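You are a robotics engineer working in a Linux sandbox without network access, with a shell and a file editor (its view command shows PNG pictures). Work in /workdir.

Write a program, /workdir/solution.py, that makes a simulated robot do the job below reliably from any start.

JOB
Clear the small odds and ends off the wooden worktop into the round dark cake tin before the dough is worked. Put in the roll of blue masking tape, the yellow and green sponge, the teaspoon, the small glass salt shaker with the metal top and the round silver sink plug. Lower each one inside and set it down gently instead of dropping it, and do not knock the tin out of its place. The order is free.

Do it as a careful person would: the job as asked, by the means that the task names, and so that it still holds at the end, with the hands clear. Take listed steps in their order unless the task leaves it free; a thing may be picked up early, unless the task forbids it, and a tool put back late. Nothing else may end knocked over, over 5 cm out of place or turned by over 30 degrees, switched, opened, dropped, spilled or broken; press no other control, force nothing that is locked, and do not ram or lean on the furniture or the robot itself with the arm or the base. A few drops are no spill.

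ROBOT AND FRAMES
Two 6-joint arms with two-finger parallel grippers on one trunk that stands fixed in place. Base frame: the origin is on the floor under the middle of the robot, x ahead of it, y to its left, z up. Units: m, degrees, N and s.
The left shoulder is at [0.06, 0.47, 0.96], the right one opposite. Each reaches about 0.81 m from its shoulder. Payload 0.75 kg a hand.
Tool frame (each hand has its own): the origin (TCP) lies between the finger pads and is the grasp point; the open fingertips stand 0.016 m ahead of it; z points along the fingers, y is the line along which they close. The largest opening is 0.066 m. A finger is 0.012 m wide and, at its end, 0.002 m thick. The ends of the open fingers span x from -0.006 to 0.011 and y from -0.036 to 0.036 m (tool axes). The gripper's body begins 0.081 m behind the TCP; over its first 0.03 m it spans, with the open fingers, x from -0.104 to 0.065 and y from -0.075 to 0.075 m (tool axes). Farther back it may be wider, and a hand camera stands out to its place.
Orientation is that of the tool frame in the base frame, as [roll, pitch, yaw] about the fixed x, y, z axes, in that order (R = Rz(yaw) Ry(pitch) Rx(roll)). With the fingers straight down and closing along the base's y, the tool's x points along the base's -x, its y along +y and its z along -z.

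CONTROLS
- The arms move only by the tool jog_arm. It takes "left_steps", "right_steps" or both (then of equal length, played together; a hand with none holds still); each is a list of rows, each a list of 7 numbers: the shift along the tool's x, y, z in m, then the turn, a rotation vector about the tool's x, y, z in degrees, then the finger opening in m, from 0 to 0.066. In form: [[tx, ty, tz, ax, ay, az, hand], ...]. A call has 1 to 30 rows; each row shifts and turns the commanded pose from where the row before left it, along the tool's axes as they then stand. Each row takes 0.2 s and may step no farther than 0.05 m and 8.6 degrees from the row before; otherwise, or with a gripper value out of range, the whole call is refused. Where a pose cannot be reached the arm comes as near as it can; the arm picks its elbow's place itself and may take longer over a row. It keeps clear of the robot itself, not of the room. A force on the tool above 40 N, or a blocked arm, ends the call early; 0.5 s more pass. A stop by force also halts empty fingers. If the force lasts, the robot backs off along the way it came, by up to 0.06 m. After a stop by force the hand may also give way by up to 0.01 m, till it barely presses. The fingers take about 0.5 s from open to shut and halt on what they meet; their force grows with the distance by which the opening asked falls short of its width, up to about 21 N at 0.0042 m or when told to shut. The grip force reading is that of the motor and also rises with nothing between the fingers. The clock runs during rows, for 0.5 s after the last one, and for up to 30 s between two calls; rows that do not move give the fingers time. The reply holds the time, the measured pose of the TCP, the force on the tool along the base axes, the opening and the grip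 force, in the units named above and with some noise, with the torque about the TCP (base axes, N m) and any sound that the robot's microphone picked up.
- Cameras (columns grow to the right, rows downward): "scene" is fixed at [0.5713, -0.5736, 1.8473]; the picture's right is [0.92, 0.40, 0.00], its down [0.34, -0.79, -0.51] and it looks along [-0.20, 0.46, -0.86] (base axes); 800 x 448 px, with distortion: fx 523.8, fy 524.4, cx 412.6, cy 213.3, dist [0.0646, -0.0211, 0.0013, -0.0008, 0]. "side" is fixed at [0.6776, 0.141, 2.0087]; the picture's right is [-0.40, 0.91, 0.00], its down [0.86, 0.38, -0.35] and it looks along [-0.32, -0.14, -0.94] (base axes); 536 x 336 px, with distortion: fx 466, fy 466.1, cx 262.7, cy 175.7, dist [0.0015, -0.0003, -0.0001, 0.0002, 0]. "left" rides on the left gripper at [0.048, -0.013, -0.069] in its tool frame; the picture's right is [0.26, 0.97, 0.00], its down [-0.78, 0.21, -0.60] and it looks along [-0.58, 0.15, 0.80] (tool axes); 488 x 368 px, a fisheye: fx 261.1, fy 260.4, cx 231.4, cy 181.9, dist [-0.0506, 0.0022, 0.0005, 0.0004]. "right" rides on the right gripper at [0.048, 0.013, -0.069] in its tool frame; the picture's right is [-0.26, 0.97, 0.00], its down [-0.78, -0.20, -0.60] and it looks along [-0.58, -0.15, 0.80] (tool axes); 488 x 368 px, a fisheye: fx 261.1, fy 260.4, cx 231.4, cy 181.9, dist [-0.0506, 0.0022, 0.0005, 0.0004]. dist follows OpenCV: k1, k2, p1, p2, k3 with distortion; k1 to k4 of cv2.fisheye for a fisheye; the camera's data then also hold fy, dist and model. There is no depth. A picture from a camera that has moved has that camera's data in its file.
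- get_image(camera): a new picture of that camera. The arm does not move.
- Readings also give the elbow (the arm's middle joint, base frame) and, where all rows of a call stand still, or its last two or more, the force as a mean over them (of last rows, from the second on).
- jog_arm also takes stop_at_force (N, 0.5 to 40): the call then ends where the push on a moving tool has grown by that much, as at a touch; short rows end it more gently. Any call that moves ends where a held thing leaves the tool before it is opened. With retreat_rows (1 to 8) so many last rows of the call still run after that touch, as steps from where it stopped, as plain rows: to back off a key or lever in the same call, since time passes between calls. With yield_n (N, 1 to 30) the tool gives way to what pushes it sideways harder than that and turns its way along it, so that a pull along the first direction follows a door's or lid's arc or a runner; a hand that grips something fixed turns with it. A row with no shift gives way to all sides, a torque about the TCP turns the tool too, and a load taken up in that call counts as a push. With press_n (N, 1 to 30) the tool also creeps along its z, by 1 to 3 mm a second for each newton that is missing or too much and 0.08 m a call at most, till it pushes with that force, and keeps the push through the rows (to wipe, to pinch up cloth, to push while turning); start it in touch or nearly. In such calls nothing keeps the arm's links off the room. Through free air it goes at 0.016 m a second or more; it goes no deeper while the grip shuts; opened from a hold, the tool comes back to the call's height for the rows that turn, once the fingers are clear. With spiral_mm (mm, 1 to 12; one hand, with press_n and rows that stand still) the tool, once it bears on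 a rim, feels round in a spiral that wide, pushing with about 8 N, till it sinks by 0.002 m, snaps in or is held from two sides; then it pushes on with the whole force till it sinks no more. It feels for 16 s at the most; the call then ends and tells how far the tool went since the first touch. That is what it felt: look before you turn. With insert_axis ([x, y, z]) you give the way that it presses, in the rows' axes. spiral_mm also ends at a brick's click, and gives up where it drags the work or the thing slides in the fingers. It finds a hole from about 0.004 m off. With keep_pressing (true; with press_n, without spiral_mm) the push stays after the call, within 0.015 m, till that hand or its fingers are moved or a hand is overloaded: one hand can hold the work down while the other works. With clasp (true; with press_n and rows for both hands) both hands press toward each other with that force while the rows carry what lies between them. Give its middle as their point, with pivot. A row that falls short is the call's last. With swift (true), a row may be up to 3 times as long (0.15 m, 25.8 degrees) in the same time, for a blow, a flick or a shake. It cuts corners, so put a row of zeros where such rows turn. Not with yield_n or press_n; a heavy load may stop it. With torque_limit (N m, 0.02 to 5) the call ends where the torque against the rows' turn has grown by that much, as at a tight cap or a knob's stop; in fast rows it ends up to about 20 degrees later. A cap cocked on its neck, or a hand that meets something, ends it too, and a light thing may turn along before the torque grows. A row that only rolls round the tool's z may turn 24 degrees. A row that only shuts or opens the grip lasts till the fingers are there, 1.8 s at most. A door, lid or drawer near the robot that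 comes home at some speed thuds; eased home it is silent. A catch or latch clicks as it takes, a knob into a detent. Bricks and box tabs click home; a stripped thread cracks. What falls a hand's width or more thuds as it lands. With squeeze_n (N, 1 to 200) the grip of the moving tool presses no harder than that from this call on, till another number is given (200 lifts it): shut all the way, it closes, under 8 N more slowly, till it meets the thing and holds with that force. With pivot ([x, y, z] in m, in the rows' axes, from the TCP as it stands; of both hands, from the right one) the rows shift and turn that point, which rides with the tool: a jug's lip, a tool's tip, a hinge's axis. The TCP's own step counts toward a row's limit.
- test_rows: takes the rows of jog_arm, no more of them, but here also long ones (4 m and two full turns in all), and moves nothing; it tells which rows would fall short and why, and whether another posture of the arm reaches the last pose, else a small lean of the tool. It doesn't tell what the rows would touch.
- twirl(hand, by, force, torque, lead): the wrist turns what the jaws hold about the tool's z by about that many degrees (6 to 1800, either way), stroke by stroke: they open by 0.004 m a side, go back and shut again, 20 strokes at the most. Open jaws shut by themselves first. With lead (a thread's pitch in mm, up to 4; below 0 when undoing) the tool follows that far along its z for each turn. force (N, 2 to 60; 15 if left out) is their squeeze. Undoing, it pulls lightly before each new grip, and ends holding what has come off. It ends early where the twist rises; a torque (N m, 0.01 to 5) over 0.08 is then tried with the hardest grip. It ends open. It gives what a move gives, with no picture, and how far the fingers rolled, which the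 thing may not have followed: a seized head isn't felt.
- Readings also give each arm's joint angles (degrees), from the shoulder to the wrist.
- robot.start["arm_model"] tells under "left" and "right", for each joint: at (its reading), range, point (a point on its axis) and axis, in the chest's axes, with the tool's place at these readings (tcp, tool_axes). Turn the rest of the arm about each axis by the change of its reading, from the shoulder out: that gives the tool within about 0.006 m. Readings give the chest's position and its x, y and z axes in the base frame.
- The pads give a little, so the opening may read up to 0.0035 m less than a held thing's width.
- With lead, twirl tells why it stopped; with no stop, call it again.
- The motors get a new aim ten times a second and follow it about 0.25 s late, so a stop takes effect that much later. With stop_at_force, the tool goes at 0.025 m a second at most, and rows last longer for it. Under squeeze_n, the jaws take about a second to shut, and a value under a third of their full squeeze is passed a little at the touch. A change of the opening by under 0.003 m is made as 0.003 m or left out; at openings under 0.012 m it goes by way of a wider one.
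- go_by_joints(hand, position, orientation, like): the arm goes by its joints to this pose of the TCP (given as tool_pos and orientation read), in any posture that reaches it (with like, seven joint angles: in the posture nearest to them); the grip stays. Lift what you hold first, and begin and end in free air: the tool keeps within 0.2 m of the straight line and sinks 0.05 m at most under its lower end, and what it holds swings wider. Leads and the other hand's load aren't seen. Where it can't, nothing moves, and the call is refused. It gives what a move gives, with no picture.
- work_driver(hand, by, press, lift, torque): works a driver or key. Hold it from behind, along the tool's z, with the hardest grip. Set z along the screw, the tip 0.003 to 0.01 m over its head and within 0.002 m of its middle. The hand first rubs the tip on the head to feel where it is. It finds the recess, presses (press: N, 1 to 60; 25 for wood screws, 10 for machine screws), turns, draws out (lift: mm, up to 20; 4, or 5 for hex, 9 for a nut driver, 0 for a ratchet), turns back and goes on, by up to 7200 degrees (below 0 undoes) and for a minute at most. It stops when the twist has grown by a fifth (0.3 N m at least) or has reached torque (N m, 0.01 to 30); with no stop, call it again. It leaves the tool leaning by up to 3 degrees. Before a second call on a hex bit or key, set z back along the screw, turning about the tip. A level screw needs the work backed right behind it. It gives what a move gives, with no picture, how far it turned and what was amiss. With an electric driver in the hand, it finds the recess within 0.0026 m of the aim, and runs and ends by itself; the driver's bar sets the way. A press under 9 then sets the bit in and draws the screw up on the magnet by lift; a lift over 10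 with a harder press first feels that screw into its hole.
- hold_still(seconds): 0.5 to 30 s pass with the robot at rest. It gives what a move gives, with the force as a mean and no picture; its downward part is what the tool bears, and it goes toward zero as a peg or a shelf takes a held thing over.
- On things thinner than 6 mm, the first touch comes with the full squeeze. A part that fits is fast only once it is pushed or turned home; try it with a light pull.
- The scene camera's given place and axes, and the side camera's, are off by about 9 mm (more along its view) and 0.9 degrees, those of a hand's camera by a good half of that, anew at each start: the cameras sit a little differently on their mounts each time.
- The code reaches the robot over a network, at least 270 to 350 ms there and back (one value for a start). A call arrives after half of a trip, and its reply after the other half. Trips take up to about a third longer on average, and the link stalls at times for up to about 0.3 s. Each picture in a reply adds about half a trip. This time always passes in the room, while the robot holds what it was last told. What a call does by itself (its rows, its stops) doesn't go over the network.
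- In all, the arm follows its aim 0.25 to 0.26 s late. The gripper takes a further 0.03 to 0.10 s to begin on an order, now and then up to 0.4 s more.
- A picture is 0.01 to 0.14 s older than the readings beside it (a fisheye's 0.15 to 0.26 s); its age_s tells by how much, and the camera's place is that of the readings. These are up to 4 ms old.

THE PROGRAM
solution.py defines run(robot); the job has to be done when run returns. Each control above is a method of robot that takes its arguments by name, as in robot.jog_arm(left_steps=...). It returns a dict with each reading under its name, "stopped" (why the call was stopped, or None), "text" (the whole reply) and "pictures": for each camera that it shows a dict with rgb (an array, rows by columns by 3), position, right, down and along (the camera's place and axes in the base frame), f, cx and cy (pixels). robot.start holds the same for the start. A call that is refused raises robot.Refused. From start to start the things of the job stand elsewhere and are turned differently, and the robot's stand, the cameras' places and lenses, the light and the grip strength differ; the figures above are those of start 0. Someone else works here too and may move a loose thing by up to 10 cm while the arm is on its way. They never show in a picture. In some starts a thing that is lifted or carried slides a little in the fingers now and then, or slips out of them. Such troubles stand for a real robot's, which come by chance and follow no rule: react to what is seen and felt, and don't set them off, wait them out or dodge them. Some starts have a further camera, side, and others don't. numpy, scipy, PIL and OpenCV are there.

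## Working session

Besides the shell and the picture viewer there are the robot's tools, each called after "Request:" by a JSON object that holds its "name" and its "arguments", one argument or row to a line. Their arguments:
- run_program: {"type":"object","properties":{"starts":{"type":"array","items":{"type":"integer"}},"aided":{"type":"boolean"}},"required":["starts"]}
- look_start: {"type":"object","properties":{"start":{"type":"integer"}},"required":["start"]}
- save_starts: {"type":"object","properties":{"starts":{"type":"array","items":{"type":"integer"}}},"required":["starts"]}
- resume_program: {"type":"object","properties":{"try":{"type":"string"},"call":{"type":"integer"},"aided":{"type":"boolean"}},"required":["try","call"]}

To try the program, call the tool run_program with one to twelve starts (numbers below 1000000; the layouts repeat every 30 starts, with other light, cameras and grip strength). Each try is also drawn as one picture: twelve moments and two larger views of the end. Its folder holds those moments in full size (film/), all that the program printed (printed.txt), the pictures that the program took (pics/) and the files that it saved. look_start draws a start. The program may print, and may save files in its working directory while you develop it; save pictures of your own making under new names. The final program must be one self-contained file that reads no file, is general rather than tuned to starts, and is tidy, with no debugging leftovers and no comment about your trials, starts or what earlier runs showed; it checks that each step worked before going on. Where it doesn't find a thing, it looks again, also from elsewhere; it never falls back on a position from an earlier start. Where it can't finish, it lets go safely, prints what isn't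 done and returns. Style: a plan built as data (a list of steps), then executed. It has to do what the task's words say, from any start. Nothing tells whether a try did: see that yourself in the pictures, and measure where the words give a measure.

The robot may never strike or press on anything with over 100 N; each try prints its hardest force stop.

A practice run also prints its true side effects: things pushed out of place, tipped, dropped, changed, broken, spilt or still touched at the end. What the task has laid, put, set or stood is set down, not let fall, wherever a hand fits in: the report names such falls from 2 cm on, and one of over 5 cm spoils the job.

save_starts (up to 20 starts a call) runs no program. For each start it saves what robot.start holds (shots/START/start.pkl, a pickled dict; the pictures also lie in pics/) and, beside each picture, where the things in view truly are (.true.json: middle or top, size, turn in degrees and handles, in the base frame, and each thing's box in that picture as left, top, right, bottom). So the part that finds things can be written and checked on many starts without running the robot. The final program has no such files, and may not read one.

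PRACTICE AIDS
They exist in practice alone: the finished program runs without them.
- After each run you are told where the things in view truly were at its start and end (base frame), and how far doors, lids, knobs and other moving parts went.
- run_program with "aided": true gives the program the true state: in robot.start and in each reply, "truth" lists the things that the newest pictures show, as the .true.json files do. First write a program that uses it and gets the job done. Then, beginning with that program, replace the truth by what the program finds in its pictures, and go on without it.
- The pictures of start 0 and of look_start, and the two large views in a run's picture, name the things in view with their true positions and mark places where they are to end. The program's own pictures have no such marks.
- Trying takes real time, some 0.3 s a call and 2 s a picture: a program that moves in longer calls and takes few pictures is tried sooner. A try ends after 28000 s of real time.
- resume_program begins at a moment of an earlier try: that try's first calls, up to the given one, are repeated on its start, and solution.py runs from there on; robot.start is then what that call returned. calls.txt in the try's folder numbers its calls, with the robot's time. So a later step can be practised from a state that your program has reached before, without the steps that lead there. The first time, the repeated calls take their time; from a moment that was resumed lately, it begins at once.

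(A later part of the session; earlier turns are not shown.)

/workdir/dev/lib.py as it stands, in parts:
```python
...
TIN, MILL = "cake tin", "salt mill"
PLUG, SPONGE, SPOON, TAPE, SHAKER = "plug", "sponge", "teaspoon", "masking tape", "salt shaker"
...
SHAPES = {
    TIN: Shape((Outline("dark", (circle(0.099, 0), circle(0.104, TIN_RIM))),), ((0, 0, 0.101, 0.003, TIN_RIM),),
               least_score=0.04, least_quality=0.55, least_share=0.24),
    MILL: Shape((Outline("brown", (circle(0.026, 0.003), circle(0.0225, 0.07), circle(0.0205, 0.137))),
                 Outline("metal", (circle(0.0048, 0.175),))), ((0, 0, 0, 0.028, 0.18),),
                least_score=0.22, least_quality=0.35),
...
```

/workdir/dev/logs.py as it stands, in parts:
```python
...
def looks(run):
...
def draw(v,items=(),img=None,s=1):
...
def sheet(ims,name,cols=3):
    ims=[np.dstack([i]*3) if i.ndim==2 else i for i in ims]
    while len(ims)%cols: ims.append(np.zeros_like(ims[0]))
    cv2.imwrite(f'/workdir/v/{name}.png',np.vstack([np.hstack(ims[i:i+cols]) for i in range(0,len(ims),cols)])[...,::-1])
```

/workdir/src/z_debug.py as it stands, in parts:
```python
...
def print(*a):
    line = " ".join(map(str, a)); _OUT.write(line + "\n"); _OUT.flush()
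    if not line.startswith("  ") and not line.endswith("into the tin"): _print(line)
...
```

Request:
{"name": "run_program", "arguments": {
  "starts": [0,3,5,10,26,11,12,20,21,22,27,29],
  "aided": true
}}

```text
start 0: the program ran to its end; ended at 1399 s after 603 calls; force stops 0; side effects: none; picture: runs/014_start0/film.png
truly, at the start (base frame, m): masking tape middle [0.379, 0.399, 0.912], turned -143.0 degrees; cake tin middle [0.483, 0.01, 0.937], turned -90.0 degrees; sponge middle [0.483, -0.344, 0.916]; teaspoon middle [0.527, 0.19, 0.907], turned 39.0 degrees; salt shaker middle [0.38, 0.205, 0.944], turned -164.0 degrees; plug middle [0.455, -0.182, 0.913], turned -117.0 degrees; salt mill middle [0.5, -0.48, 0.99], turned -90.0 degrees
truly, at the end (base frame, m): masking tape middle [0.383, 0.306, 0.912], turned -73.0 degrees; cake tin middle [0.484, 0.01, 0.937], turned -90.0 degrees; sponge middle [0.474, -0.025, 0.92]; teaspoon middle [0.465, -0.011, 0.938], turned -32.0 degrees; salt shaker middle [0.447, 0.061, 0.948], turned -165.0 degrees; plug middle [0.53, 0.051, 0.917], turned -88.0 degrees; salt mill middle [0.5, -0.48, 0.99], turned -90.0 degrees; kitchen scale tare button middle [0.359, 0.805, 0.919], slid to -0.0 (shut 0.0, open 0.002)
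truly, parts that move: kitchen scale tare button slides from 0 (shut) to 2 (open) mm: -0 at the start, -0 to -0 on the way, -0 at the end; right pantry cupboard door turns from 0 (shut) to 108 (open) degrees: 0 at the start, 0 to 0 on the way, 0 at the end; top tool unit drawer slides from 0 (shut) to 475 (open) mm: 0 at the start, 0 to 0 on the way, 0 at the end; left pantry cupboard door turns from 0 (shut) to 108 (open) degrees: 0 at the start, 0 to 0 on the way, 0 at the end
sponge: right hand, to a handier place
teaspoon: left hand, to a handier place
Setback: the tin is not where it was
Setback: the tin is not where it was
Setback: the tin is not where it was
   !! 759s stopped in row 11 (left hand): the held thing left the tool; the commanded pose is now the []
Setback: the load has left the left hand
Setback: the tin is not where it was
Setback: the tin is not where it was
   !! 1038s stopped in row 5 (left hand): the held thing left the tool; the commanded pose is now the  []
Setback: the load has left the left hand
Setback: the tin is not where it was
Setback: the tin is not where it was
Setback: the tin is not where it was
Not done: masking tape
cpu 223 robot 1398.9

start 3: the program ran to its end; ended at 510 s after 212 calls; force stops 0; side effects: none; picture: runs/014_start3/film.png
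truly, at the start (base frame, m): masking tape middle [0.445, 0.349, 0.912], turned -164.0 degrees; cake tin middle [0.413, -0.088, 0.937], turned -93.0 degrees; sponge middle [0.427, -0.355, 0.916]; teaspoon middle [0.447, 0.149, 0.907], turned -122.0 degrees; salt shaker middle [0.302, 0.212, 0.944], turned -122.0 degrees; plug middle [0.322, -0.355, 0.913], turned 146.0 degrees
truly, at the end (base frame, m): masking tape middle [0.397, -0.105, 0.953], turned 86.0 degrees; cake tin middle [0.413, -0.088, 0.937], turned -92.0 degrees; sponge middle [0.383, -0.111, 0.92]; teaspoon middle [0.384, -0.092, 0.939], turned -75.0 degrees; salt shaker middle [0.434, -0.026, 0.948], turned -163.0 degrees; plug middle [0.464, -0.099, 0.917], turned 161.0 degrees; salt mill middle [0.45, -0.53, 0.99], turned -90.0 degrees; kitchen scale tare button middle [0.309, 0.755, 0.919], slid to -0.0 (shut 0.0, open 0.002); kitchen scale middle [0.395, 0.81, 0.909], turned -90.0 degrees
truly, parts that move: kitchen scale tare button slides from 0 (shut) to 2 (open) mm: -0 at the start, -0 to -0 on the way, -0 at the end; right pantry cupboard door turns from 0 (shut) to 108 (open) degrees: 0 at the start, 0 to 0 on the way, 0 at the end
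salt shaker: left hand, to a handier place
salt shaker: left hand, to a handier place
masking tape: left hand, to a handier place
All five things are in the tin.
cpu 98 robot 509.8

start 5: the program ran to its end; ended at 411 s after 172 calls; force stops 0; side effects: none; picture: runs/014_start5/film.png
truly, at the start (base frame, m): masking tape middle [0.494, 0.385, 0.912], turned -173.0 degrees; cake tin middle [0.401, 0.009, 0.937], turned 175.0 degrees; sponge middle [0.498, -0.2, 0.916]; teaspoon middle [0.508, 0.249, 0.907], turned -22.0 degrees; salt shaker middle [0.407, 0.16, 0.944], turned 87.0 degrees; plug middle [0.383, -0.183, 0.913], turned -106.0 degrees; salt mill middle [0.5, -0.48, 0.99], turned -90.0 degrees
truly, at the end (base frame, m): masking tape middle [0.411, 0.017, 0.948], turned 135.0 degrees; cake tin middle [0.401, 0.009, 0.937], turned 175.0 degrees; sponge middle [0.431, 0.031, 0.92]; teaspoon middle [0.416, 0.025, 0.937], turned -39.0 degrees; salt shaker middle [0.377, -0.049, 0.948], turned 72.0 degrees; plug middle [0.349, 0.022, 0.917], turned -75.0 degrees; salt mill middle [0.5, -0.48, 0.99], turned -90.0 degrees; kitchen scale tare button middle [0.359, 0.805, 0.919], slid to -0.0 (shut 0.0, open 0.002)
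truly, parts that move: kitchen scale tare button slides from 0 (shut) to 2 (open) mm: -0 at the start, -0 to -0 on the way, -0 at the end
All five things are in the tin.
cpu 95 robot 410.6

start 10: the program ran to its end; ended at 562 s after 220 calls; force stops 0; side effects: none; picture: runs/014_start10/film.png
truly, at the start (base frame, m): masking tape middle [0.377, 0.376, 0.912], turned -140.0 degrees; cake tin middle [0.433, -0.09, 0.937], turned -90.0 degrees; sponge middle [0.43, -0.284, 0.916]; teaspoon middle [0.407, 0.043, 0.907], turned 179.0 degrees; salt shaker middle [0.311, 0.238, 0.944], turned -21.0 degrees; plug middle [0.305, -0.402, 0.913], turned 68.0 degrees
truly, at the end (base frame, m): masking tape middle [0.409, -0.102, 0.954], turned 152.0 degrees; cake tin middle [0.433, -0.09, 0.937], turned -90.0 degrees; sponge middle [0.399, -0.11, 0.92]; teaspoon middle [0.414, -0.112, 0.939], turned 135.0 degrees; salt shaker middle [0.494, -0.099, 0.948], turned -63.0 degrees; plug middle [0.444, -0.036, 0.917], turned 113.0 degrees; salt mill middle [0.45, -0.58, 0.99], turned -90.0 degrees; kitchen scale tare button middle [0.309, 0.705, 0.919], slid to -0.0 (shut 0.0, open 0.002); kitchen scale middle [0.395, 0.76, 0.909], turned -90.0 degrees; top tool unit drawer middle [0.512, 0.559, 0.77], slid to 0.0 (shut 0.0, open 0.475)
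truly, parts that move: kitchen scale tare button slides from 0 (shut) to 2 (open) mm: -0 at the start, -0 to -0 on the way, -0 at the end; right pantry cupboard door turns from 0 (shut) to 108 (open) degrees: 0 at the start, 0 to 0 on the way, 0 at the end; top tool unit drawer slides from 0 (shut) to 475 (open) mm: 0 at the start, 0 to 0 on the way, 0 at the end
teaspoon: left hand, to a handier place
salt shaker: left hand, to a handier place
All five things are in the tin.
cpu 147 robot 562.2

start 26: the program ran to its end; ended at 690 s after 249 calls; force stops 0; side effects: none; picture: runs/014_start26/film.png
truly, at the start (base frame, m): masking tape middle [0.389, 0.314, 0.912], turned 146.0 degrees; cake tin middle [0.38, -0.142, 0.937], turned -97.0 degrees; sponge middle [0.452, -0.482, 0.916]; teaspoon middle [0.459, 0.067, 0.907], turned -87.0 degrees; salt shaker middle [0.385, 0.166, 0.944], turned 88.0 degrees; plug middle [0.478, -0.361, 0.913], turned -142.0 degrees; kitchen scale tare button middle [0.309, 0.705, 0.919], slid to -0.0 (shut 0.0, open 0.002); kitchen scale middle [0.395, 0.76, 0.909], turned -90.0 degrees
truly, at the end (base frame, m): masking tape middle [0.345, -0.144, 0.95], turned 95.0 degrees; cake tin middle [0.38, -0.142, 0.937], turned -97.0 degrees; sponge middle [0.342, -0.163, 0.92]; teaspoon middle [0.346, -0.149, 0.938], turned -72.0 degrees; salt shaker middle [0.443, -0.153, 0.948], turned 28.0 degrees; plug middle [0.39, -0.091, 0.917], turned -110.0 degrees; salt mill middle [0.45, -0.58, 0.99], turned -90.0 degrees; kitchen scale tare button middle [0.309, 0.705, 0.919], slid to -0.0 (shut 0.0, open 0.002); kitchen scale middle [0.395, 0.76, 0.909], turned -90.0 degrees
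truly, parts that move: kitchen scale tare button slides from 0 (shut) to 2 (open) mm: -0 at the start, -0 to -0 on the way, -0 at the end; top tool unit drawer slides from 0 (shut) to 475 (open) mm: 0 at the start, 0 to 0 on the way, 0 at the end
teaspoon: left hand, to a handier place
salt shaker: left hand, to a handier place
All five things are in the tin.
cpu 200 robot 688.4

start 11: the program ran to its end; ended at 1127 s after 469 calls; force stops 0; side effects: none; picture: runs/014_start11/film.png
truly, at the start (base frame, m): masking tape middle [0.426, 0.303, 0.912], turned 4.0 degrees; cake tin middle [0.374, -0.078, 0.937], turned -178.0 degrees; sponge middle [0.444, -0.477, 0.916]; teaspoon middle [0.476, 0.108, 0.907], turned -19.0 degrees; salt shaker middle [0.39, 0.205, 0.944], turned 176.0 degrees; plug middle [0.415, -0.323, 0.913], turned 156.0 degrees; kitchen scale tare button middle [0.309, 0.705, 0.919], slid to -0.0 (shut 0.0, open 0.002); kitchen scale middle [0.395, 0.76, 0.909], turned -90.0 degrees
truly, at the end (base frame, m): masking tape middle [0.408, 0.368, 0.912], turned 36.0 degrees; cake tin middle [0.374, -0.078, 0.937], turned -178.0 degrees; sponge middle [0.356, -0.108, 0.92]; teaspoon middle [0.348, -0.082, 0.939], turned -64.0 degrees; salt shaker middle [0.376, -0.018, 0.948], turned 145.0 degrees; plug middle [0.428, -0.065, 0.917], turned 167.0 degrees; salt mill middle [0.45, -0.58, 0.99], turned -90.0 degrees; kitchen scale tare button middle [0.309, 0.705, 0.919], slid to -0.0 (shut 0.0, open 0.002); kitchen scale middle [0.395, 0.76, 0.909], turned -90.0 degrees; top tool unit drawer middle [0.512, 0.559, 0.77], slid to 0.0 (shut 0.0, open 0.475)
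truly, parts that move: kitchen scale tare button slides from 0 (shut) to 2 (open) mm: -0 at the start, -0 to -0 on the way, -0 at the end; top tool unit drawer slides from 0 (shut) to 475 (open) mm: 0 at the start, 0 to 0 on the way, 0 at the end; second tool unit drawer slides from 0 (shut) to 475 (open) mm: 0 at the start, 0 to 0 on the way, 0 at the end
Setback: the tin is not where it was
   !! 442s stopped in row 5 (left hand): the held thing left the tool; the commanded pose is now the  []
Setback: the load has left the left hand
Setback: the tin is not where it was
   !! 626s stopped in row 5 (left hand): the held thing left the tool; the commanded pose is now the  []
Setback: the load has left the left hand
Setback: the tin is not where it was
Setback: the tin is not where it was
Setback: the tin is not where it was
Setback: the tin is not where it was
Not done: masking tape
cpu 206 robot 1126.6

start 12: the program ran to its end; ended at 593 s after 238 calls; force stops 0; side effects: none; picture: runs/014_start12/film.png
truly, at the start (base frame, m): masking tape middle [0.44, 0.416, 0.912], turned -65.0 degrees; cake tin middle [0.376, -0.079, 0.937], turned -70.0 degrees; sponge middle [0.471, -0.31, 0.916]; teaspoon middle [0.423, 0.154, 0.907], turned 77.0 degrees; salt shaker middle [0.312, 0.241, 0.944], turned -121.0 degrees; plug middle [0.319, -0.312, 0.913], turned 47.0 degrees
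truly, at the end (base frame, m): masking tape middle [0.345, -0.079, 0.951], turned -131.0 degrees; cake tin middle [0.376, -0.079, 0.937], turned -70.0 degrees; sponge middle [0.337, -0.064, 0.92]; teaspoon middle [0.349, -0.084, 0.935], turned 91.0 degrees; salt shaker middle [0.438, -0.056, 0.948], turned -169.0 degrees; plug middle [0.41, -0.116, 0.917], turned 48.0 degrees; salt mill middle [0.45, -0.53, 0.99], turned -90.0 degrees; kitchen scale tare button middle [0.309, 0.755, 0.919], slid to -0.0 (shut 0.0, open 0.002); kitchen scale middle [0.395, 0.81, 0.909], turned -90.0 degrees
truly, parts that move: kitchen scale tare button slides from 0 (shut) to 2 (open) mm: -0 at the start, -0 to -0 on the way, -0 at the end; right pantry cupboard door turns from 0 (shut) to 108 (open) degrees: 0 at the start, 0 to 0 on the way, 0 at the end; top tool unit drawer slides from 0 (shut) to 475 (open) mm: 0 at the start, 0 to 0 on the way, 0 at the end; second tool unit drawer slides from 0 (shut) to 475 (open) mm: 0 at the start, 0 to 0 on the way, 0 at the end
salt shaker: left hand, to a handier place
   !! 442s stopped in row 5 (left hand): the held thing left the tool; the commanded pose is now the  []
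Setback: the load has left the left hand
All five things are in the tin.
cpu 144 robot 591.5

start 20: the program ran to its end; ended at 736 s after 290 calls; force stops 0; side effects: none; picture: runs/014_start20/film.png
truly, at the start (base frame, m): masking tape middle [0.409, 0.276, 0.912], turned 151.0 degrees; cake tin middle [0.41, -0.139, 0.937], turned 174.0 degrees; sponge middle [0.434, -0.438, 0.916]; teaspoon middle [0.439, 0.039, 0.907], turned 23.0 degrees; salt shaker middle [0.331, 0.133, 0.944], turned -144.0 degrees; plug middle [0.312, -0.325, 0.913], turned -63.0 degrees; kitchen scale tare button middle [0.309, 0.705, 0.919], slid to -0.0 (shut 0.0, open 0.002); kitchen scale middle [0.395, 0.76, 0.909], turned -90.0 degrees
truly, at the end (base frame, m): masking tape middle [0.378, -0.132, 0.952], turned 94.0 degrees; cake tin middle [0.41, -0.139, 0.937], turned 174.0 degrees; sponge middle [0.375, -0.127, 0.92]; teaspoon middle [0.375, -0.14, 0.938], turned 98.0 degrees; salt shaker middle [0.471, -0.119, 0.948], turned 172.0 degrees; plug middle [0.441, -0.183, 0.917], turned -58.0 degrees; salt mill middle [0.45, -0.58, 0.99], turned -90.0 degrees; kitchen scale tare button middle [0.309, 0.705, 0.919], slid to -0.0 (shut 0.0, open 0.002); kitchen scale middle [0.395, 0.76, 0.909], turned -90.0 degrees
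truly, parts that move: kitchen scale tare button slides from 0 (shut) to 2 (open) mm: -0 at the start, -0 to -0 on the way, -0 at the end; top tool unit drawer slides from 0 (shut) to 475 (open) mm: 0 at the start, 0 to 0 on the way, 0 at the end; right pantry cupboard door turns from 0 (shut) to 108 (open) degrees: 0 at the start, 0 to 0 on the way, 0 at the end; left pantry cupboard door turns from 0 (shut) to 108 (open) degrees: 0 at the start, 0 to 0 on the way, 0 at the end; second tool unit drawer slides from 0 (shut) to 475 (open) mm: 0 at the start, 0 to 0 on the way, 0 at the end
Setback: the fingers shut to 0.0 mm, not on the teaspoon
Setback: the tin is not where it was
   !! 574s stopped in row 12 (left hand): the held thing left the tool; the commanded pose is now the []
Setback: the load has left the left hand
All five things are in the tin.
cpu 179 robot 736.2

start 21: the program ran to its end; ended at 407 s after 168 calls; force stops 0; side effects: none; picture: runs/014_start21/film.png
truly, at the start (base frame, m): masking tape middle [0.42, 0.406, 0.912], turned -96.0 degrees; cake tin middle [0.418, -0.036, 0.937], turned -178.0 degrees; sponge middle [0.473, -0.376, 0.916]; teaspoon middle [0.467, 0.15, 0.907], turned 36.0 degrees; salt shaker middle [0.307, 0.281, 0.944], turned 11.0 degrees; plug middle [0.365, -0.328, 0.913], turned -169.0 degrees
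truly, at the end (base frame, m): masking tape middle [0.417, -0.004, 0.95], turned -138.0 degrees; cake tin middle [0.418, -0.036, 0.937], turned -178.0 degrees; sponge middle [0.408, -0.008, 0.92]; teaspoon middle [0.413, -0.004, 0.937], turned 147.0 degrees; salt shaker middle [0.421, -0.093, 0.948], turned -5.0 degrees; plug middle [0.469, -0.053, 0.917], turned -155.0 degrees; salt mill middle [0.45, -0.53, 0.99], turned -90.0 degrees; kitchen scale tare button middle [0.309, 0.755, 0.919], slid to -0.0 (shut 0.0, open 0.002); kitchen scale middle [0.395, 0.81, 0.909], turned -90.0 degrees
truly, parts that move: kitchen scale tare button slides from 0 (shut) to 2 (open) mm: -0 at the start, -0 to -0 on the way, -0 at the end; right pantry cupboard door turns from 0 (shut) to 108 (open) degrees: 0 at the start, 0 to 0 on the way, 0 at the end; left pantry cupboard door turns from 0 (shut) to 108 (open) degrees: 0 at the start, 0 to 0 on the way, 0 at the end; top tool unit drawer slides from 0 (shut) to 475 (open) mm: 0 at the start, 0 to 0 on the way, 0 at the end
All five things are in the tin.
cpu 81 robot 407.1

start 22: the program ran to its end; ended at 416 s after 173 calls; force stops 0; side effects: none; picture: runs/014_start22/film.png
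truly, at the start (base frame, m): masking tape middle [0.422, 0.393, 0.912], turned 130.0 degrees; cake tin middle [0.383, -0.134, 0.937], turned 9.0 degrees; sponge middle [0.466, -0.44, 0.916]; teaspoon middle [0.425, 0.11, 0.907], turned -103.0 degrees; salt shaker middle [0.348, 0.026, 0.944], turned -41.0 degrees; plug middle [0.328, -0.427, 0.913], turned -164.0 degrees; kitchen scale tare button middle [0.309, 0.705, 0.919], slid to -0.0 (shut 0.0, open 0.002); kitchen scale middle [0.395, 0.76, 0.909], turned -90.0 degrees; salt mill middle [0.45, -0.58, 0.99], turned -90.0 degrees
truly, at the end (base frame, m): masking tape middle [0.395, -0.111, 0.95], turned 104.0 degrees; cake tin middle [0.383, -0.134, 0.937], turned 8.0 degrees; sponge middle [0.414, -0.12, 0.92]; teaspoon middle [0.39, -0.108, 0.935], turned -45.0 degrees; salt shaker middle [0.36, -0.195, 0.948], turned 125.0 degrees; plug middle [0.333, -0.123, 0.917], turned -105.0 degrees; salt mill middle [0.45, -0.58, 0.99], turned -90.0 degrees; kitchen scale tare button middle [0.309, 0.705, 0.919], slid to -0.0 (shut 0.0, open 0.002); kitchen scale middle [0.395, 0.76, 0.909], turned -90.0 degrees
truly, parts that move: kitchen scale tare button slides from 0 (shut) to 2 (open) mm: -0 at the start, -0 to -0 on the way, -0 at the end; top tool unit drawer slides from 0 (shut) to 475 (open) mm: 0 at the start, 0 to 0 on the way, 0 at the end; left pantry cupboard door turns from 0 (shut) to 108 (open) degrees: 0 at the start, 0 to 0 on the way, 0 at the end; second tool unit drawer slides from 0 (shut) to 475 (open) mm: 0 at the start, 0 to 0 on the way, 0 at the end
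All five things are in the tin.
cpu 85 robot 415.7

start 27: the program ran to its end; ended at 851 s after 340 calls; force stops 0; side effects: none; picture: runs/014_start27/film.png
truly, at the start (base frame, m): masking tape middle [0.396, 0.456, 0.912], turned 102.0 degrees; cake tin middle [0.483, 0.01, 0.937], turned -90.0 degrees; sponge middle [0.52, -0.176, 0.916]; teaspoon middle [0.514, 0.221, 0.907], turned 109.0 degrees; salt shaker middle [0.363, 0.252, 0.944], turned 131.0 degrees; plug middle [0.426, -0.322, 0.913], turned 108.0 degrees; salt mill middle [0.5, -0.48, 0.99], turned -90.0 degrees
truly, at the end (base frame, m): masking tape middle [0.491, 0.048, 0.955], turned 80.0 degrees; cake tin middle [0.483, 0.01, 0.937], turned -90.0 degrees; sponge middle [0.5, 0.041, 0.92]; teaspoon middle [0.51, 0.031, 0.939], turned 158.0 degrees; salt shaker middle [0.455, -0.038, 0.948], turned 121.0 degrees; plug middle [0.52, -0.027, 0.917], turned 136.0 degrees; salt mill middle [0.5, -0.48, 0.99], turned -90.0 degrees; kitchen scale tare button middle [0.359, 0.805, 0.919], slid to -0.0 (shut 0.0, open 0.002)
truly, parts that move: kitchen scale tare button slides from 0 (shut) to 2 (open) mm: -0 at the start, -0 to -0 on the way, -0 at the end; right pantry cupboard door turns from 0 (shut) to 108 (open) degrees: 0 at the start, 0 to 0 on the way, 0 at the end; top tool unit drawer slides from 0 (shut) to 475 (open) mm: 0 at the start, 0 to 0 on the way, 0 at the end; second tool unit drawer slides from 0 (shut) to 475 (open) mm: 0 at the start, 0 to 0 on the way, 0 at the end
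plug: right hand, to a handier place
   !! 228s stopped in row 5 (right hand): the held thing left the tool; the commanded pose is now the []
Setback: the load has left the right hand
plug: right hand, to a handier place
Setback: the tin is not where it was
   !! 667s stopped in row 7 (left hand): the held thing left the tool; the commanded pose is now the  []
Setback: the load has left the left hand
All five things are in the tin.
cpu 221 robot 849.6

start 29: the program ran to its end; ended at 607 s after 231 calls; force stops 0; side effects: none; picture: runs/014_start29/film.png
truly, at the start (base frame, m): masking tape middle [0.438, 0.499, 0.912], turned 49.0 degrees; cake tin middle [0.373, 0.058, 0.937], turned 77.0 degrees; sponge middle [0.391, -0.34, 0.916]; teaspoon middle [0.471, 0.254, 0.907], turned 161.0 degrees; salt shaker middle [0.376, 0.363, 0.944], turned -79.0 degrees; plug middle [0.346, -0.234, 0.913], turned 58.0 degrees; salt mill middle [0.45, -0.48, 0.99], turned -90.0 degrees
truly, at the end (base frame, m): masking tape middle [0.381, 0.096, 0.953], turned 7.0 degrees; cake tin middle [0.373, 0.057, 0.937], turned 77.0 degrees; sponge middle [0.377, 0.093, 0.92]; teaspoon middle [0.369, 0.089, 0.94], turned -5.0 degrees; salt shaker middle [0.319, 0.022, 0.948], turned -137.0 degrees; plug middle [0.391, 0.002, 0.917], turned 64.0 degrees; salt mill middle [0.45, -0.48, 0.99], turned -90.0 degrees; kitchen scale tare button middle [0.309, 0.805, 0.919], slid to -0.0 (shut 0.0, open 0.002); kitchen scale middle [0.395, 0.86, 0.909], turned -90.0 degrees
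truly, parts that move: kitchen scale tare button slides from 0 (shut) to 2 (open) mm: -0 at the start, -0 to -0 on the way, -0 at the end; top tool unit drawer slides from 0 (shut) to 475 (open) mm: 0 at the start, 0 to 0 on the way, 0 at the end; left pantry cupboard door turns from 0 (shut) to 108 (open) degrees: 0 at the start, 0 to 0 on the way, 0 at the end; right pantry cupboard door turns from 0 (shut) to 108 (open) degrees: 0 at the start, 0 to 0 on the way, 0 at the end; second tool unit drawer slides from 0 (shut) to 475 (open) mm: 0 at the start, 0 to 0 on the way, 0 at the end
plug: right hand, to a handier place
plug: right hand, to a handier place
plug: right hand, to a handier place
All five things are in the tin.
cpu 214 robot 605.0
```

```bash
cd /workdir/dev; cat > y6.py <<'E'
from logs import *
import os
# all views with a load in hand over the tin
H=[]
for run in sorted(os.listdir('/workdir/runs')):
    if run[:3] not in ('013','014'): continue
    for v in looks(run):
        if v.load is not None: v.maps={}; H.append((run,v))
pickle.dump(H,open('held.pkl','wb')); print(len(H))
ims=[]
for r in ('014_start0','014_start11','014_start20','014_start27'):
    S=[v for run,v in H if run==r and SHAKER in v.packed][:3]
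    ims+=[draw(v,[(SHAPES[TIN].outlines,np.r_[v.poses[TIN],v.tilt],(255,0,0))]) for v in S]
sheet(ims,'y6')
E
python y6.py; cut -c1-230 /tmp/y5.txt
```

```text
291
start0 8 T ('r', 0.29, 0.45, 0.45) ('r', 0.41, 0.44, 0.44) ('f', 0.21, 0.65, 0.65) F ('f', 0.24, 0.38, 0.38) ('l', 0.19, 0.41, 0.34)
start0 20 T ('r', 0.43, 0.63, 0.63) ('r', 0.19, 0.22, 0.13) ('f', 0.18, 0.58, 0.58) F ('f', 0.23, 0.38, 0.38) ('l', 0.17, 0.35, 0.32)
start0 35 T ('r', 0.29, 0.57, 0.57) ('r', 0.32, 0.62, 0.62) ('f', 0.21, 0.64, 0.64) F ('f', 0.23, 0.39, 0.39) ('r', 0.17, 0.38, 0.38)
start10 8 T ('r', 0.31, 0.54, 0.54) ('f', 0.18, 0.47, 0.47) F ('f', 0.21, 0.41, 0.41) ('f', 0.22, 0.4, 0.4)
start10 20 T ('r', 0.12, 0.11, 0.07) ('r', 0.44, 0.53, 0.53) ('r', 0.17, 0.11, 0.11) ('f', 0.18, 0.47, 0.47) ('f', 0.18, 0.45, 0.45) F ('f', 0.21, 0.41, 0.41) ('f', 0.22, 0.39, 0.39)
start10 30 T ('r', 0.43, 0.63, 0.63) ('f', 0.18, 0.47, 0.47) ('f', 0.17, 0.46, 0.46) F ('r', 0.2, 0.43, 0.43) ('l', 0.19, 0.41, 0.41)
start10 50 T ('r', 0.31, 0.59, 0.59) ('f', 0.19, 0.47, 0.47) ('f', 0.16, 0.47, 0.47) F ('f', 0.21, 0.41, 0.41) ('f', 0.22, 0.39, 0.39)
start13 8 T ('r', 0.29, 0.46, 0.46) ('r', 0.16, 0.17, 0.17) ('r', 0.4, 0.5, 0.5) F ('f', 0.21, 0.42, 0.42) ('f', 0.21, 0.38, 0.38)
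start13 33 T ('r', 0.13, 0.2, 0.12) ('r', 0.44, 0.59, 0.59) ('r', 0.22, 0.15, 0.09) ('f', 0.17, 0.67, 0.51) F ('f', 0.18, 0.4, 0.4) ('f', 0.21, 0.38, 0.38)
start14 8 T ('r', 0.28, 0.45, 0.45) ('r', 0.17, 0.24, 0.24) ('r', 0.41, 0.36, 0.36) ('f', 0.26, 0.5, 0.5) ('f', 0.18, 0.19, 0.19) F ('r', 0.23, 0.41, 0.41) ('f', 0.15, 0.31, 0.31)
start14 42 T ('r', 0.31, 0.29, 0.29) ('r', 0.4, 0.37, 0.37) ('f', 0.22, 0.42, 0.42) ('f', 0.17, 0.17, 0.17) ('f', 0.15, 0.12, 0.12) F ('f', 0.17, 0.31, 0.31) ('f', 0.19, 0.28, 0.28)
start2 8 T ('r', 0.19, 0.31, 0.18) ('r', 0.41, 0.55, 0.55) ('r', 0.2, 0.11, 0.11) ('f', 0.25, 0.68, 0.56) ('f', 0.2, 0.36, 0.36) F ('r', 0.17, 0.39, 0.39) ('l', 0.21, 0.33, 0.33)
start2 21 T ('r', 0.29, 0.58, 0.58) ('r', 0.28, 0.24, 0.14) ('r', 0.45, 0.39, 0.39) ('r', 0.14, 0.07, 0.07) ('f', 0.25, 0.64, 0.53) ('f', 0.22, 0.26, 0.26) F ('l', 0.2, 0.42, 0.35) ('l', 0.19, 0.35, 0.33)
start2 56 T ('r', 0.18, 0.51, 0.34) ('r', 0.43, 0.61, 0.61) ('f', 0.25, 0.66, 0.55) ('f', 0.23, 0.49, 0.49) F ('r', 0.16, 0.34, 0.34) ('r', 0.16, 0.34, 0.34)
start26 8 T ('r', 0.29, 0.32, 0.32) ('f', 0.2, 0.53, 0.53) ('f', 0.18, 0.56, 0.56) F ('f', 0.17, 0.32, 0.32) ('r', 0.16, 0.29, 0.29)
start26 27 T ('r', 0.13, 0.2, 0.12) ('r', 0.44, 0.55, 0.55) ('r', 0.17, 0.11, 0.11) ('f', 0.2, 0.53, 0.53) ('f', 0.17, 0.55, 0.55) F ('l', 0.26, 0.33, 0.33) ('f', 0.16, 0.31, 0.31)
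start26 46 T ('r', 0.38, 0.48, 0.48) ('f', 0.2, 0.51, 0.51) ('f', 0.19, 0.57, 0.57) ('f', 0.15, 0.11, 0.11) F ('r', 0.14, 0.46, 0.46) ('r', 0.15, 0.31, 0.31)
start26 58 T ('r', 0.34, 0.45, 0.45) ('r', 0.22, 0.12, 0.12) ('f', 0.2, 0.5, 0.5) ('f', 0.18, 0.56, 0.56) ('f', 0.15, 0.14, 0.14) F ('r', 0.17, 0.32, 0.32) ('l', 0.22, 0.32, 0.32)
start26 70 T ('r', 0.13, 0.24, 0.15) ('r', 0.44, 0.55, 0.55) ('r', 0.18, 0.12, 0.12) ('f', 0.19, 0.5, 0.5) ('f', 0.18, 0.49, 0.49) ('f', 0.18, 0.56, 0.56) F ('f', 0.14, 0.3, 0.3) ('l', 0.18, 0.38, 0.29)
start26 92 T ('r', 0.39, 0.55, 0.55) ('f', 0.2, 0.52, 0.52) ('f', 0.19, 0.56, 0.56) F ('r', 0.15, 0.46, 0.46) ('f', 0.28, 0.44, 0.44)
start28 8 T ('r', 0.29, 0.54, 0.54) ('r', 0.16, 0.17, 0.17) ('r', 0.44, 0.6, 0.6) ('r', 0.17, 0.16, 0.16) ('f', 0.2, 0.49, 0.49) F ('f', 0.14, 0.34, 0.34) ('l', 0.18, 0.31, 0.31)
start3 8 T ('r', 0.21, 0.59, 0.49) ('r', 0.13, 0.29, 0.29) ('r', 0.45, 0.62, 0.62) ('r', 0.17, 0.11, 0.11) ('f', 0.21, 0.5, 0.5) ('f', 0.21, 0.49, 0.49) F ('f', 0.23, 0.5, 0.5) ('f', 0.25, 0.46, 0.46)
start3 31 T ('r', 0.32, 0.58, 0.57) ('r', 0.17, 0.11, 0.11) ('r', 0.42, 0.53, 0.53) ('r', 0.14, 0.12, 0.11) ('f', 0.21, 0.49, 0.49) ('f', 0.2, 0.34, 0.34) F ('f', 0.21, 0.47, 0.47) ('f', 0.26, 0.45, 0.45)
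start3 56 T ('r', 0.29, 0.51, 0.51) ('r', 0.47, 0.62, 0.62) ('r', 0.18, 0.31, 0.31) ('f', 0.23, 0.57, 0.57) ('f', 0.22, 0.37, 0.37) F ('f', 0.18, 0.35, 0.35) ('r', 0.18, 0.26, 0.26)
start4 8 T ('r', 0.19, 0.46, 0.28) ('r', 0.41, 0.31, 0.31) ('f', 0.21, 0.52, 0.52) ('f', 0.19, 0.27, 0.27) F ('f', 0.22, 0.43, 0.43) ('l', 0.18, 0.34, 0.34)
start5 8 T ('r', 0.12, 0.16, 0.1) ('r', 0.29, 0.56, 0.56) ('r', 0.2, 0.12, 0.12) ('r', 0.46, 0.65, 0.65) ('f', 0.2, 0.69, 0.41) F ('l', 0.21, 0.33, 0.33) ('r', 0.16, 0.31, 0.31)
start7 8 T ('r', 0.3, 0.53, 0.53) ('r', 0.16, 0.11, 0.11) ('r', 0.41, 0.42, 0.42) ('r', 0.16, 0.14, 0.14) ('f', 0.27, 0.51, 0.51) ('f', 0.14, 0.34, 0.34) ('f', 0.28, 0.63, 0.63) ('f', 0.18, 0.19, 0.19) F ('l', 0.13, 0.37, 0.37) ('
start9 8 T ('r', 0.43, 0.58, 0.58) ('r', 0.46, 0.58, 0.58) ('f', 0.18, 0.48, 0.48) F ('f', 0.16, 0.32, 0.32) ('f', 0.18, 0.32, 0.32)
```

View /workdir/v/y6.png

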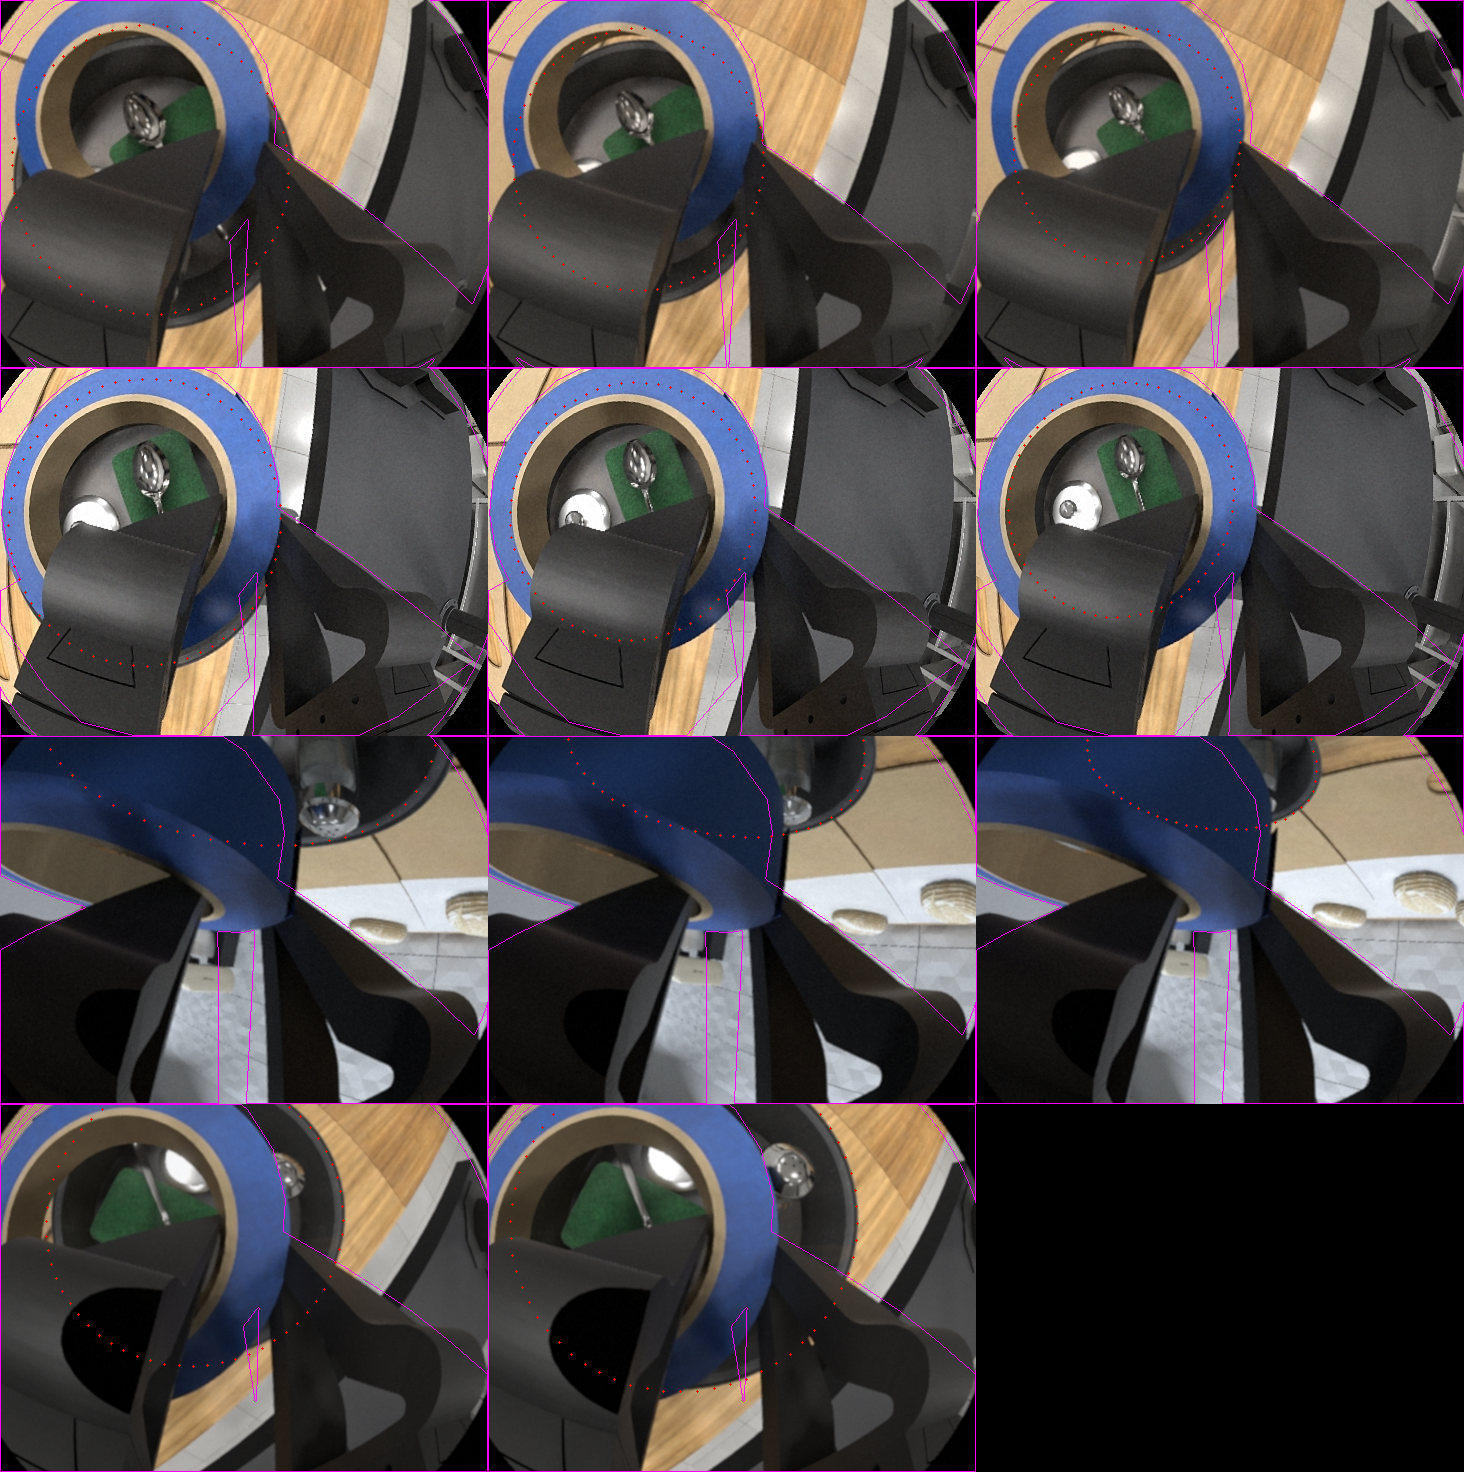

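```bash
cd /workdir; cat > dev/pl.py <<'E'
import sys,glob,re,numpy as np
# placement error of each thing relative to the tin (believed - true), touch heights, tilts
out={}
for f in sorted(glob.glob(f'/workdir/runs/{sys.argv[1]}*/full.txt')):
    low=None;lean=None
    for l in open(f):
        if l.startswith('  lowered'): low=l.split()[1]+l.split()[2][0]
        if l.startswith('   step'): lean=l.split()[2]
        m=re.match(r'([a-z ]+): (\w)\w+ hand',l)
        if m: name,side=m[1],m[2]
        if l.startswith('   placed'):
            d={m[0]:(int(m[1]),int(m[2]),m[3]) for m in re.findall(r'(.{4}) \[ *(-?\d+) +(-?\d+)\] z\S+ t(\S+)',l)}
            e=np.subtract(d[name[-4:]][:2],d[' tin'][:2])
            out.setdefault(name,[]).append(f"{f.split('start')[1].split('/')[0]}:{side}{lean} {np.hypot(*e):.0f}mm {low} t{d[name[-4:]][2]}".replace(' tNone',''))
for n,v in out.items(): print(n,' | '.join(v))
E
python dev/pl.py 014; grep -v '^      \[' runs/014_start29/full.txt | sed -n 1,32p | cut -c1-150;  grep -B22 -m1 "fingers shut" runs/014_start20/full.txt | cut -c1-150
```

```text
plug 0:r50 3mm +1.2T t0 | 10:r25 5mm -1.2T t0 | 11:r-15 5mm -4.0T t0 | 12:r-15 5mm -3.0T t0 | 20:r-15 2mm -2.6T t0 | 21:r25 3mm -1.4T t0 | 22:r-15 1mm -2.0T t0 | 26:r-15 1mm -2.8T t0 | 27:l45 4mm +2.3T t0 | 29:l25 5mm +0.8T t0 | 3:r-15 1mm -2.3T t0 | 5:r-20 4mm +6.9T t0
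sponge 0:l-25 3mm -3.1T | 10:r-5 1mm -3.9F | 11:r0 1mm -3.1F | 12:r-5 2mm +3.1T | 20:r5 1mm -3.7F | 21:r-10 1mm -4.5F | 22:r-5 2mm -2.9F | 26:r0 1mm -3.7F | 27:r-30 1mm +2.3T | 29:r-25 3mm -2.5F | 3:r5 0mm -3.6F | 5:r20 1mm +3.3T
teaspoon 0:l-35 9mm -2.2T t6 | 10:l-40 5mm -2.7F t6 | 11:l30 6mm -2.5F t5 | 12:l-30 4mm +1.0T t18 | 20:r25 4mm -4.9F t16 | 21:l-25 10mm -4.2F t3 | 22:l-40 9mm -3.7T t18 | 26:r25 5mm -2.9F t13 | 27:l-30 11mm -3.3F t12 | 29:l-10 4mm -3.7F t1 | 3:l-35 4mm -0.1T t6 | 5:l15 4mm -3.0F t14
salt shaker 0:l-20 3mm +5.4T t0 | 10:r-30 1mm +1.3T t0 | 11:l-30 2mm +2.1T t0 | 12:r-25 4mm -2.6T t0 | 20:r35 1mm +3.5T t0 | 21:l50 13mm +0.6T t0 | 22:r-20 3mm -2.1T t0 | 26:r-20 3mm -1.0T t0 | 27:l45 3mm +3.6T t0 | 29:l-35 6mm +1.8T t0 | 3:r-30 2mm -2.2T t0 | 5:l-35 4mm -3.2T t0
masking tape 10:l-40 6mm -2.8T t10 | 12:l-30 1mm -7.2F t14 | 20:l-40 7mm -2.8F t9 | 21:l-30 2mm -4.2F t5 | 22:l-40 9mm -3.4T t15 | 26:l-40 9mm -2.4T t14 | 27:l-30 8mm -3.8F t8 | 29:l-10 9mm -2.8F t9 | 3:r20 5mm +0.9T t14 | 5:l-15 16mm -3.7F t24
   survey ke tin [-5 -2] z0.0 | - | g tape [ -2 -12] z0.0 | sponge [-6  8] z0.0 | plug [-10   9] z0.0 | shaker [-8 -9] z0.0 | aspoon [-17  -9] z0.0 
   survey ke tin [-3 -1] z0.0 | - | g tape [ -2 -12] z0.0 | sponge [-1 12] z0.0 | plug [-7 11] z0.0 | shaker [  2 -15] z0.0 | aspoon [-12 -12] z0.0 
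   survey ke tin [-5 -2] z0.0 | t mill [-22   5] z0.0 | g tape [ -2 -12] z0.0 | sponge [-1 11] z0.0 | plug [-9  9] z0.0 | shaker [  0 -14] z0.0 | aspo
   sight True shaker [-2 -4] z-2.2 [ 0.1 -0.8 -0. ] q0.66
   refine False shaker [-2 -4] z-2.2 [ 0.1 -0.8 -0. ] q0.18
   sight True g tape [ 1 -6] z-2.3 [ 1.1 -0.6 -0. ] q1.01
   refine True g tape [ 0 -2] z-2.4 [3.  0.2 0. ] q0.99
   sight True plug [-10   4] z-2.4 [-0.1 -0.2  0. ] q0.98
   refine True plug [-17  -3] z-3.6 [-3.1  2.8  0.4] q0.77
   survey ke tin [-3  4] z0.0 | t mill [-13  -5] z0.0 | g tape [-4  0] z0.0 | sponge [-15  -2] z0.0 | plug [-21  -4] z0.0 | shaker [-5  1] z0.0 | aspo
   step lean -10 hold [0.0, 0.0, 0.021, 0.0, 0.0] room 47 from [0.325, -0.238, 0.9, 4.712] to [0.301, -0.113, 0.9, 11.257]
plug: right hand, to a handier place
   sight True plug [-13  -1] z-0.3 [-3.3  3.   0.4] q0.98
   nb 
   refine False plug [-98 -48] z-0.3 [-3.3  3.   0.4] q0.00
   step lean -10 hold [0.0, 0.0, 0.021, 0.0, 0.0] room 44 from [0.333, -0.235, 0.9, 4.451] to [0.301, -0.113, 0.9, 10.996]
plug: right hand, to a handier place
   sight True plug [-10  -8] z-1.7 [-3.2  2.6  0.4] q0.70
   nb 
   step lean -10 hold [0.0, 0.0, 0.021, 0.0, 0.0] room 65 from [0.421, -0.195, 0.898, 4.974] to [0.301, -0.113, 0.9, 11.519]
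plug: right hand, to a handier place
   sight True plug [-10  -1] z0.7 [-3.3  2.6  0.4] q1.00
   nb 
   refine True plug [ 0 -2] z1.9 [-3.9 -2.7  0.3] q0.96
   nb 
   refine True plug [ 1 -1] z2.6 [-3.2 -3.2  0.5] q0.81
   nb 
  lowered +0.4 True xy [0. 1.]
   step lean 25 hold [0.0, 0.0, 0.021, 0.0, 0.0] room 16 from [0.301, -0.113, 0.9, 11.781] to [0.39, 0.012, 0.904, 5.236]
plug: left hand, into the tin
   sight True plug [-5  5] z-3.6 [ 2.2 -0.3  0. ] q0.83
   nb ke tin [-3  4] z0.0
      [243s r 2r  [0.42, -0.1245, 0.9335] w32.3 g3.9 F[1.9, 2.5, 6.7]  ]
      [244s r 2r  [0.4193, -0.1231, 0.9299] w32.3 g3.6 F[3.4, 3.3, 6.7]  ]
      [246s r 2r  [0.4197, -0.1243, 0.9256] w32.3 g3.5 F[-0.3, 0.8, 4.9]  ]
  lowered -3.7 False xy [ 0. -1.]
      [249s r 9r  [0.4195, -0.1239, 0.9254] w61.4 g0.2 F[3.2, 4.0, 2.5]  ]
      [253s r 14r  [0.4192, -0.1242, 1.0159] w61.4 g0.1 F[-16.1, -16.9, -9.4]  ]
      [255s r 2r  [0.4192, -0.1234, 1.0159] w65.3 g0.1 F[8.7, 8.4, 6.3]  ]
   measure sponge [ 1 -4] z6.1 q1.00 true [0.376, -0.131, 0.92]
   placed ke tin [ 0 -5] z-0.9 t0 | plug [-1 -1] z3.1 t0 | sponge [ 1 -4] z6.1 tNone
   step lean 25 hold [-0.012, 0.0, 0.01, 0.0, 0.0] room 6 from [0.444, 0.039, 0.9, 0.438] to [0.38, -0.134, 0.934, 1.571]
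teaspoon: right hand, into the tin
      [269s r 9r  [0.3947, 0.0172, 1.013] w65.3 g0.0 F[18.0, 29.1, 7.4]  ]
   sight True aspoon [ 0 -7] z-0.4 [-0.7 -1.5  0. ] q0.96
   nb ke tin [ 0 -5] z-0.9 | shaker [-3 -8] z0.0
      [272s r 8r  [0.4294, 0.0279, 0.9479] w65.3 g0.0 F[-7.0, -9.7, 2.8]  ]
   refine True aspoon [ 1 -5] z0.8 [ 0.3 -1.9  0. ] q0.86
   nb ke tin [ 0 -5] z-0.9 | shaker [ 1 -7] z-1.4
      [276s r 2r  [0.4324, 0.0268, 0.9431] w26.4 g0.0 F[-9.0, -14.4, -1.7]  ]
      [279s r 7r  [0.4389, 0.0312, 0.9158] w26.4 g0.1 F[-17.5, -26.6, -3.1]  ]
      [280s r 2r  [0.4399, 0.0344, 0.9219] w26.4 g0.1 F[0.6, 0.3, -7.5]  ]
      [283s r 4r  [0.4405, 0.0361, 0.9265] w11.2 g0.1 F[19.9, 30.9, 2.3]  ]
      [284s r 2r {'squeeze_n': 200} [0.4397, 0.0361, 0.9271] w0.0 g24.3 F[19.7, 31.3, 3.6]  ]
Setback: the fingers shut to 0.0 mm, not on the teaspoon
```

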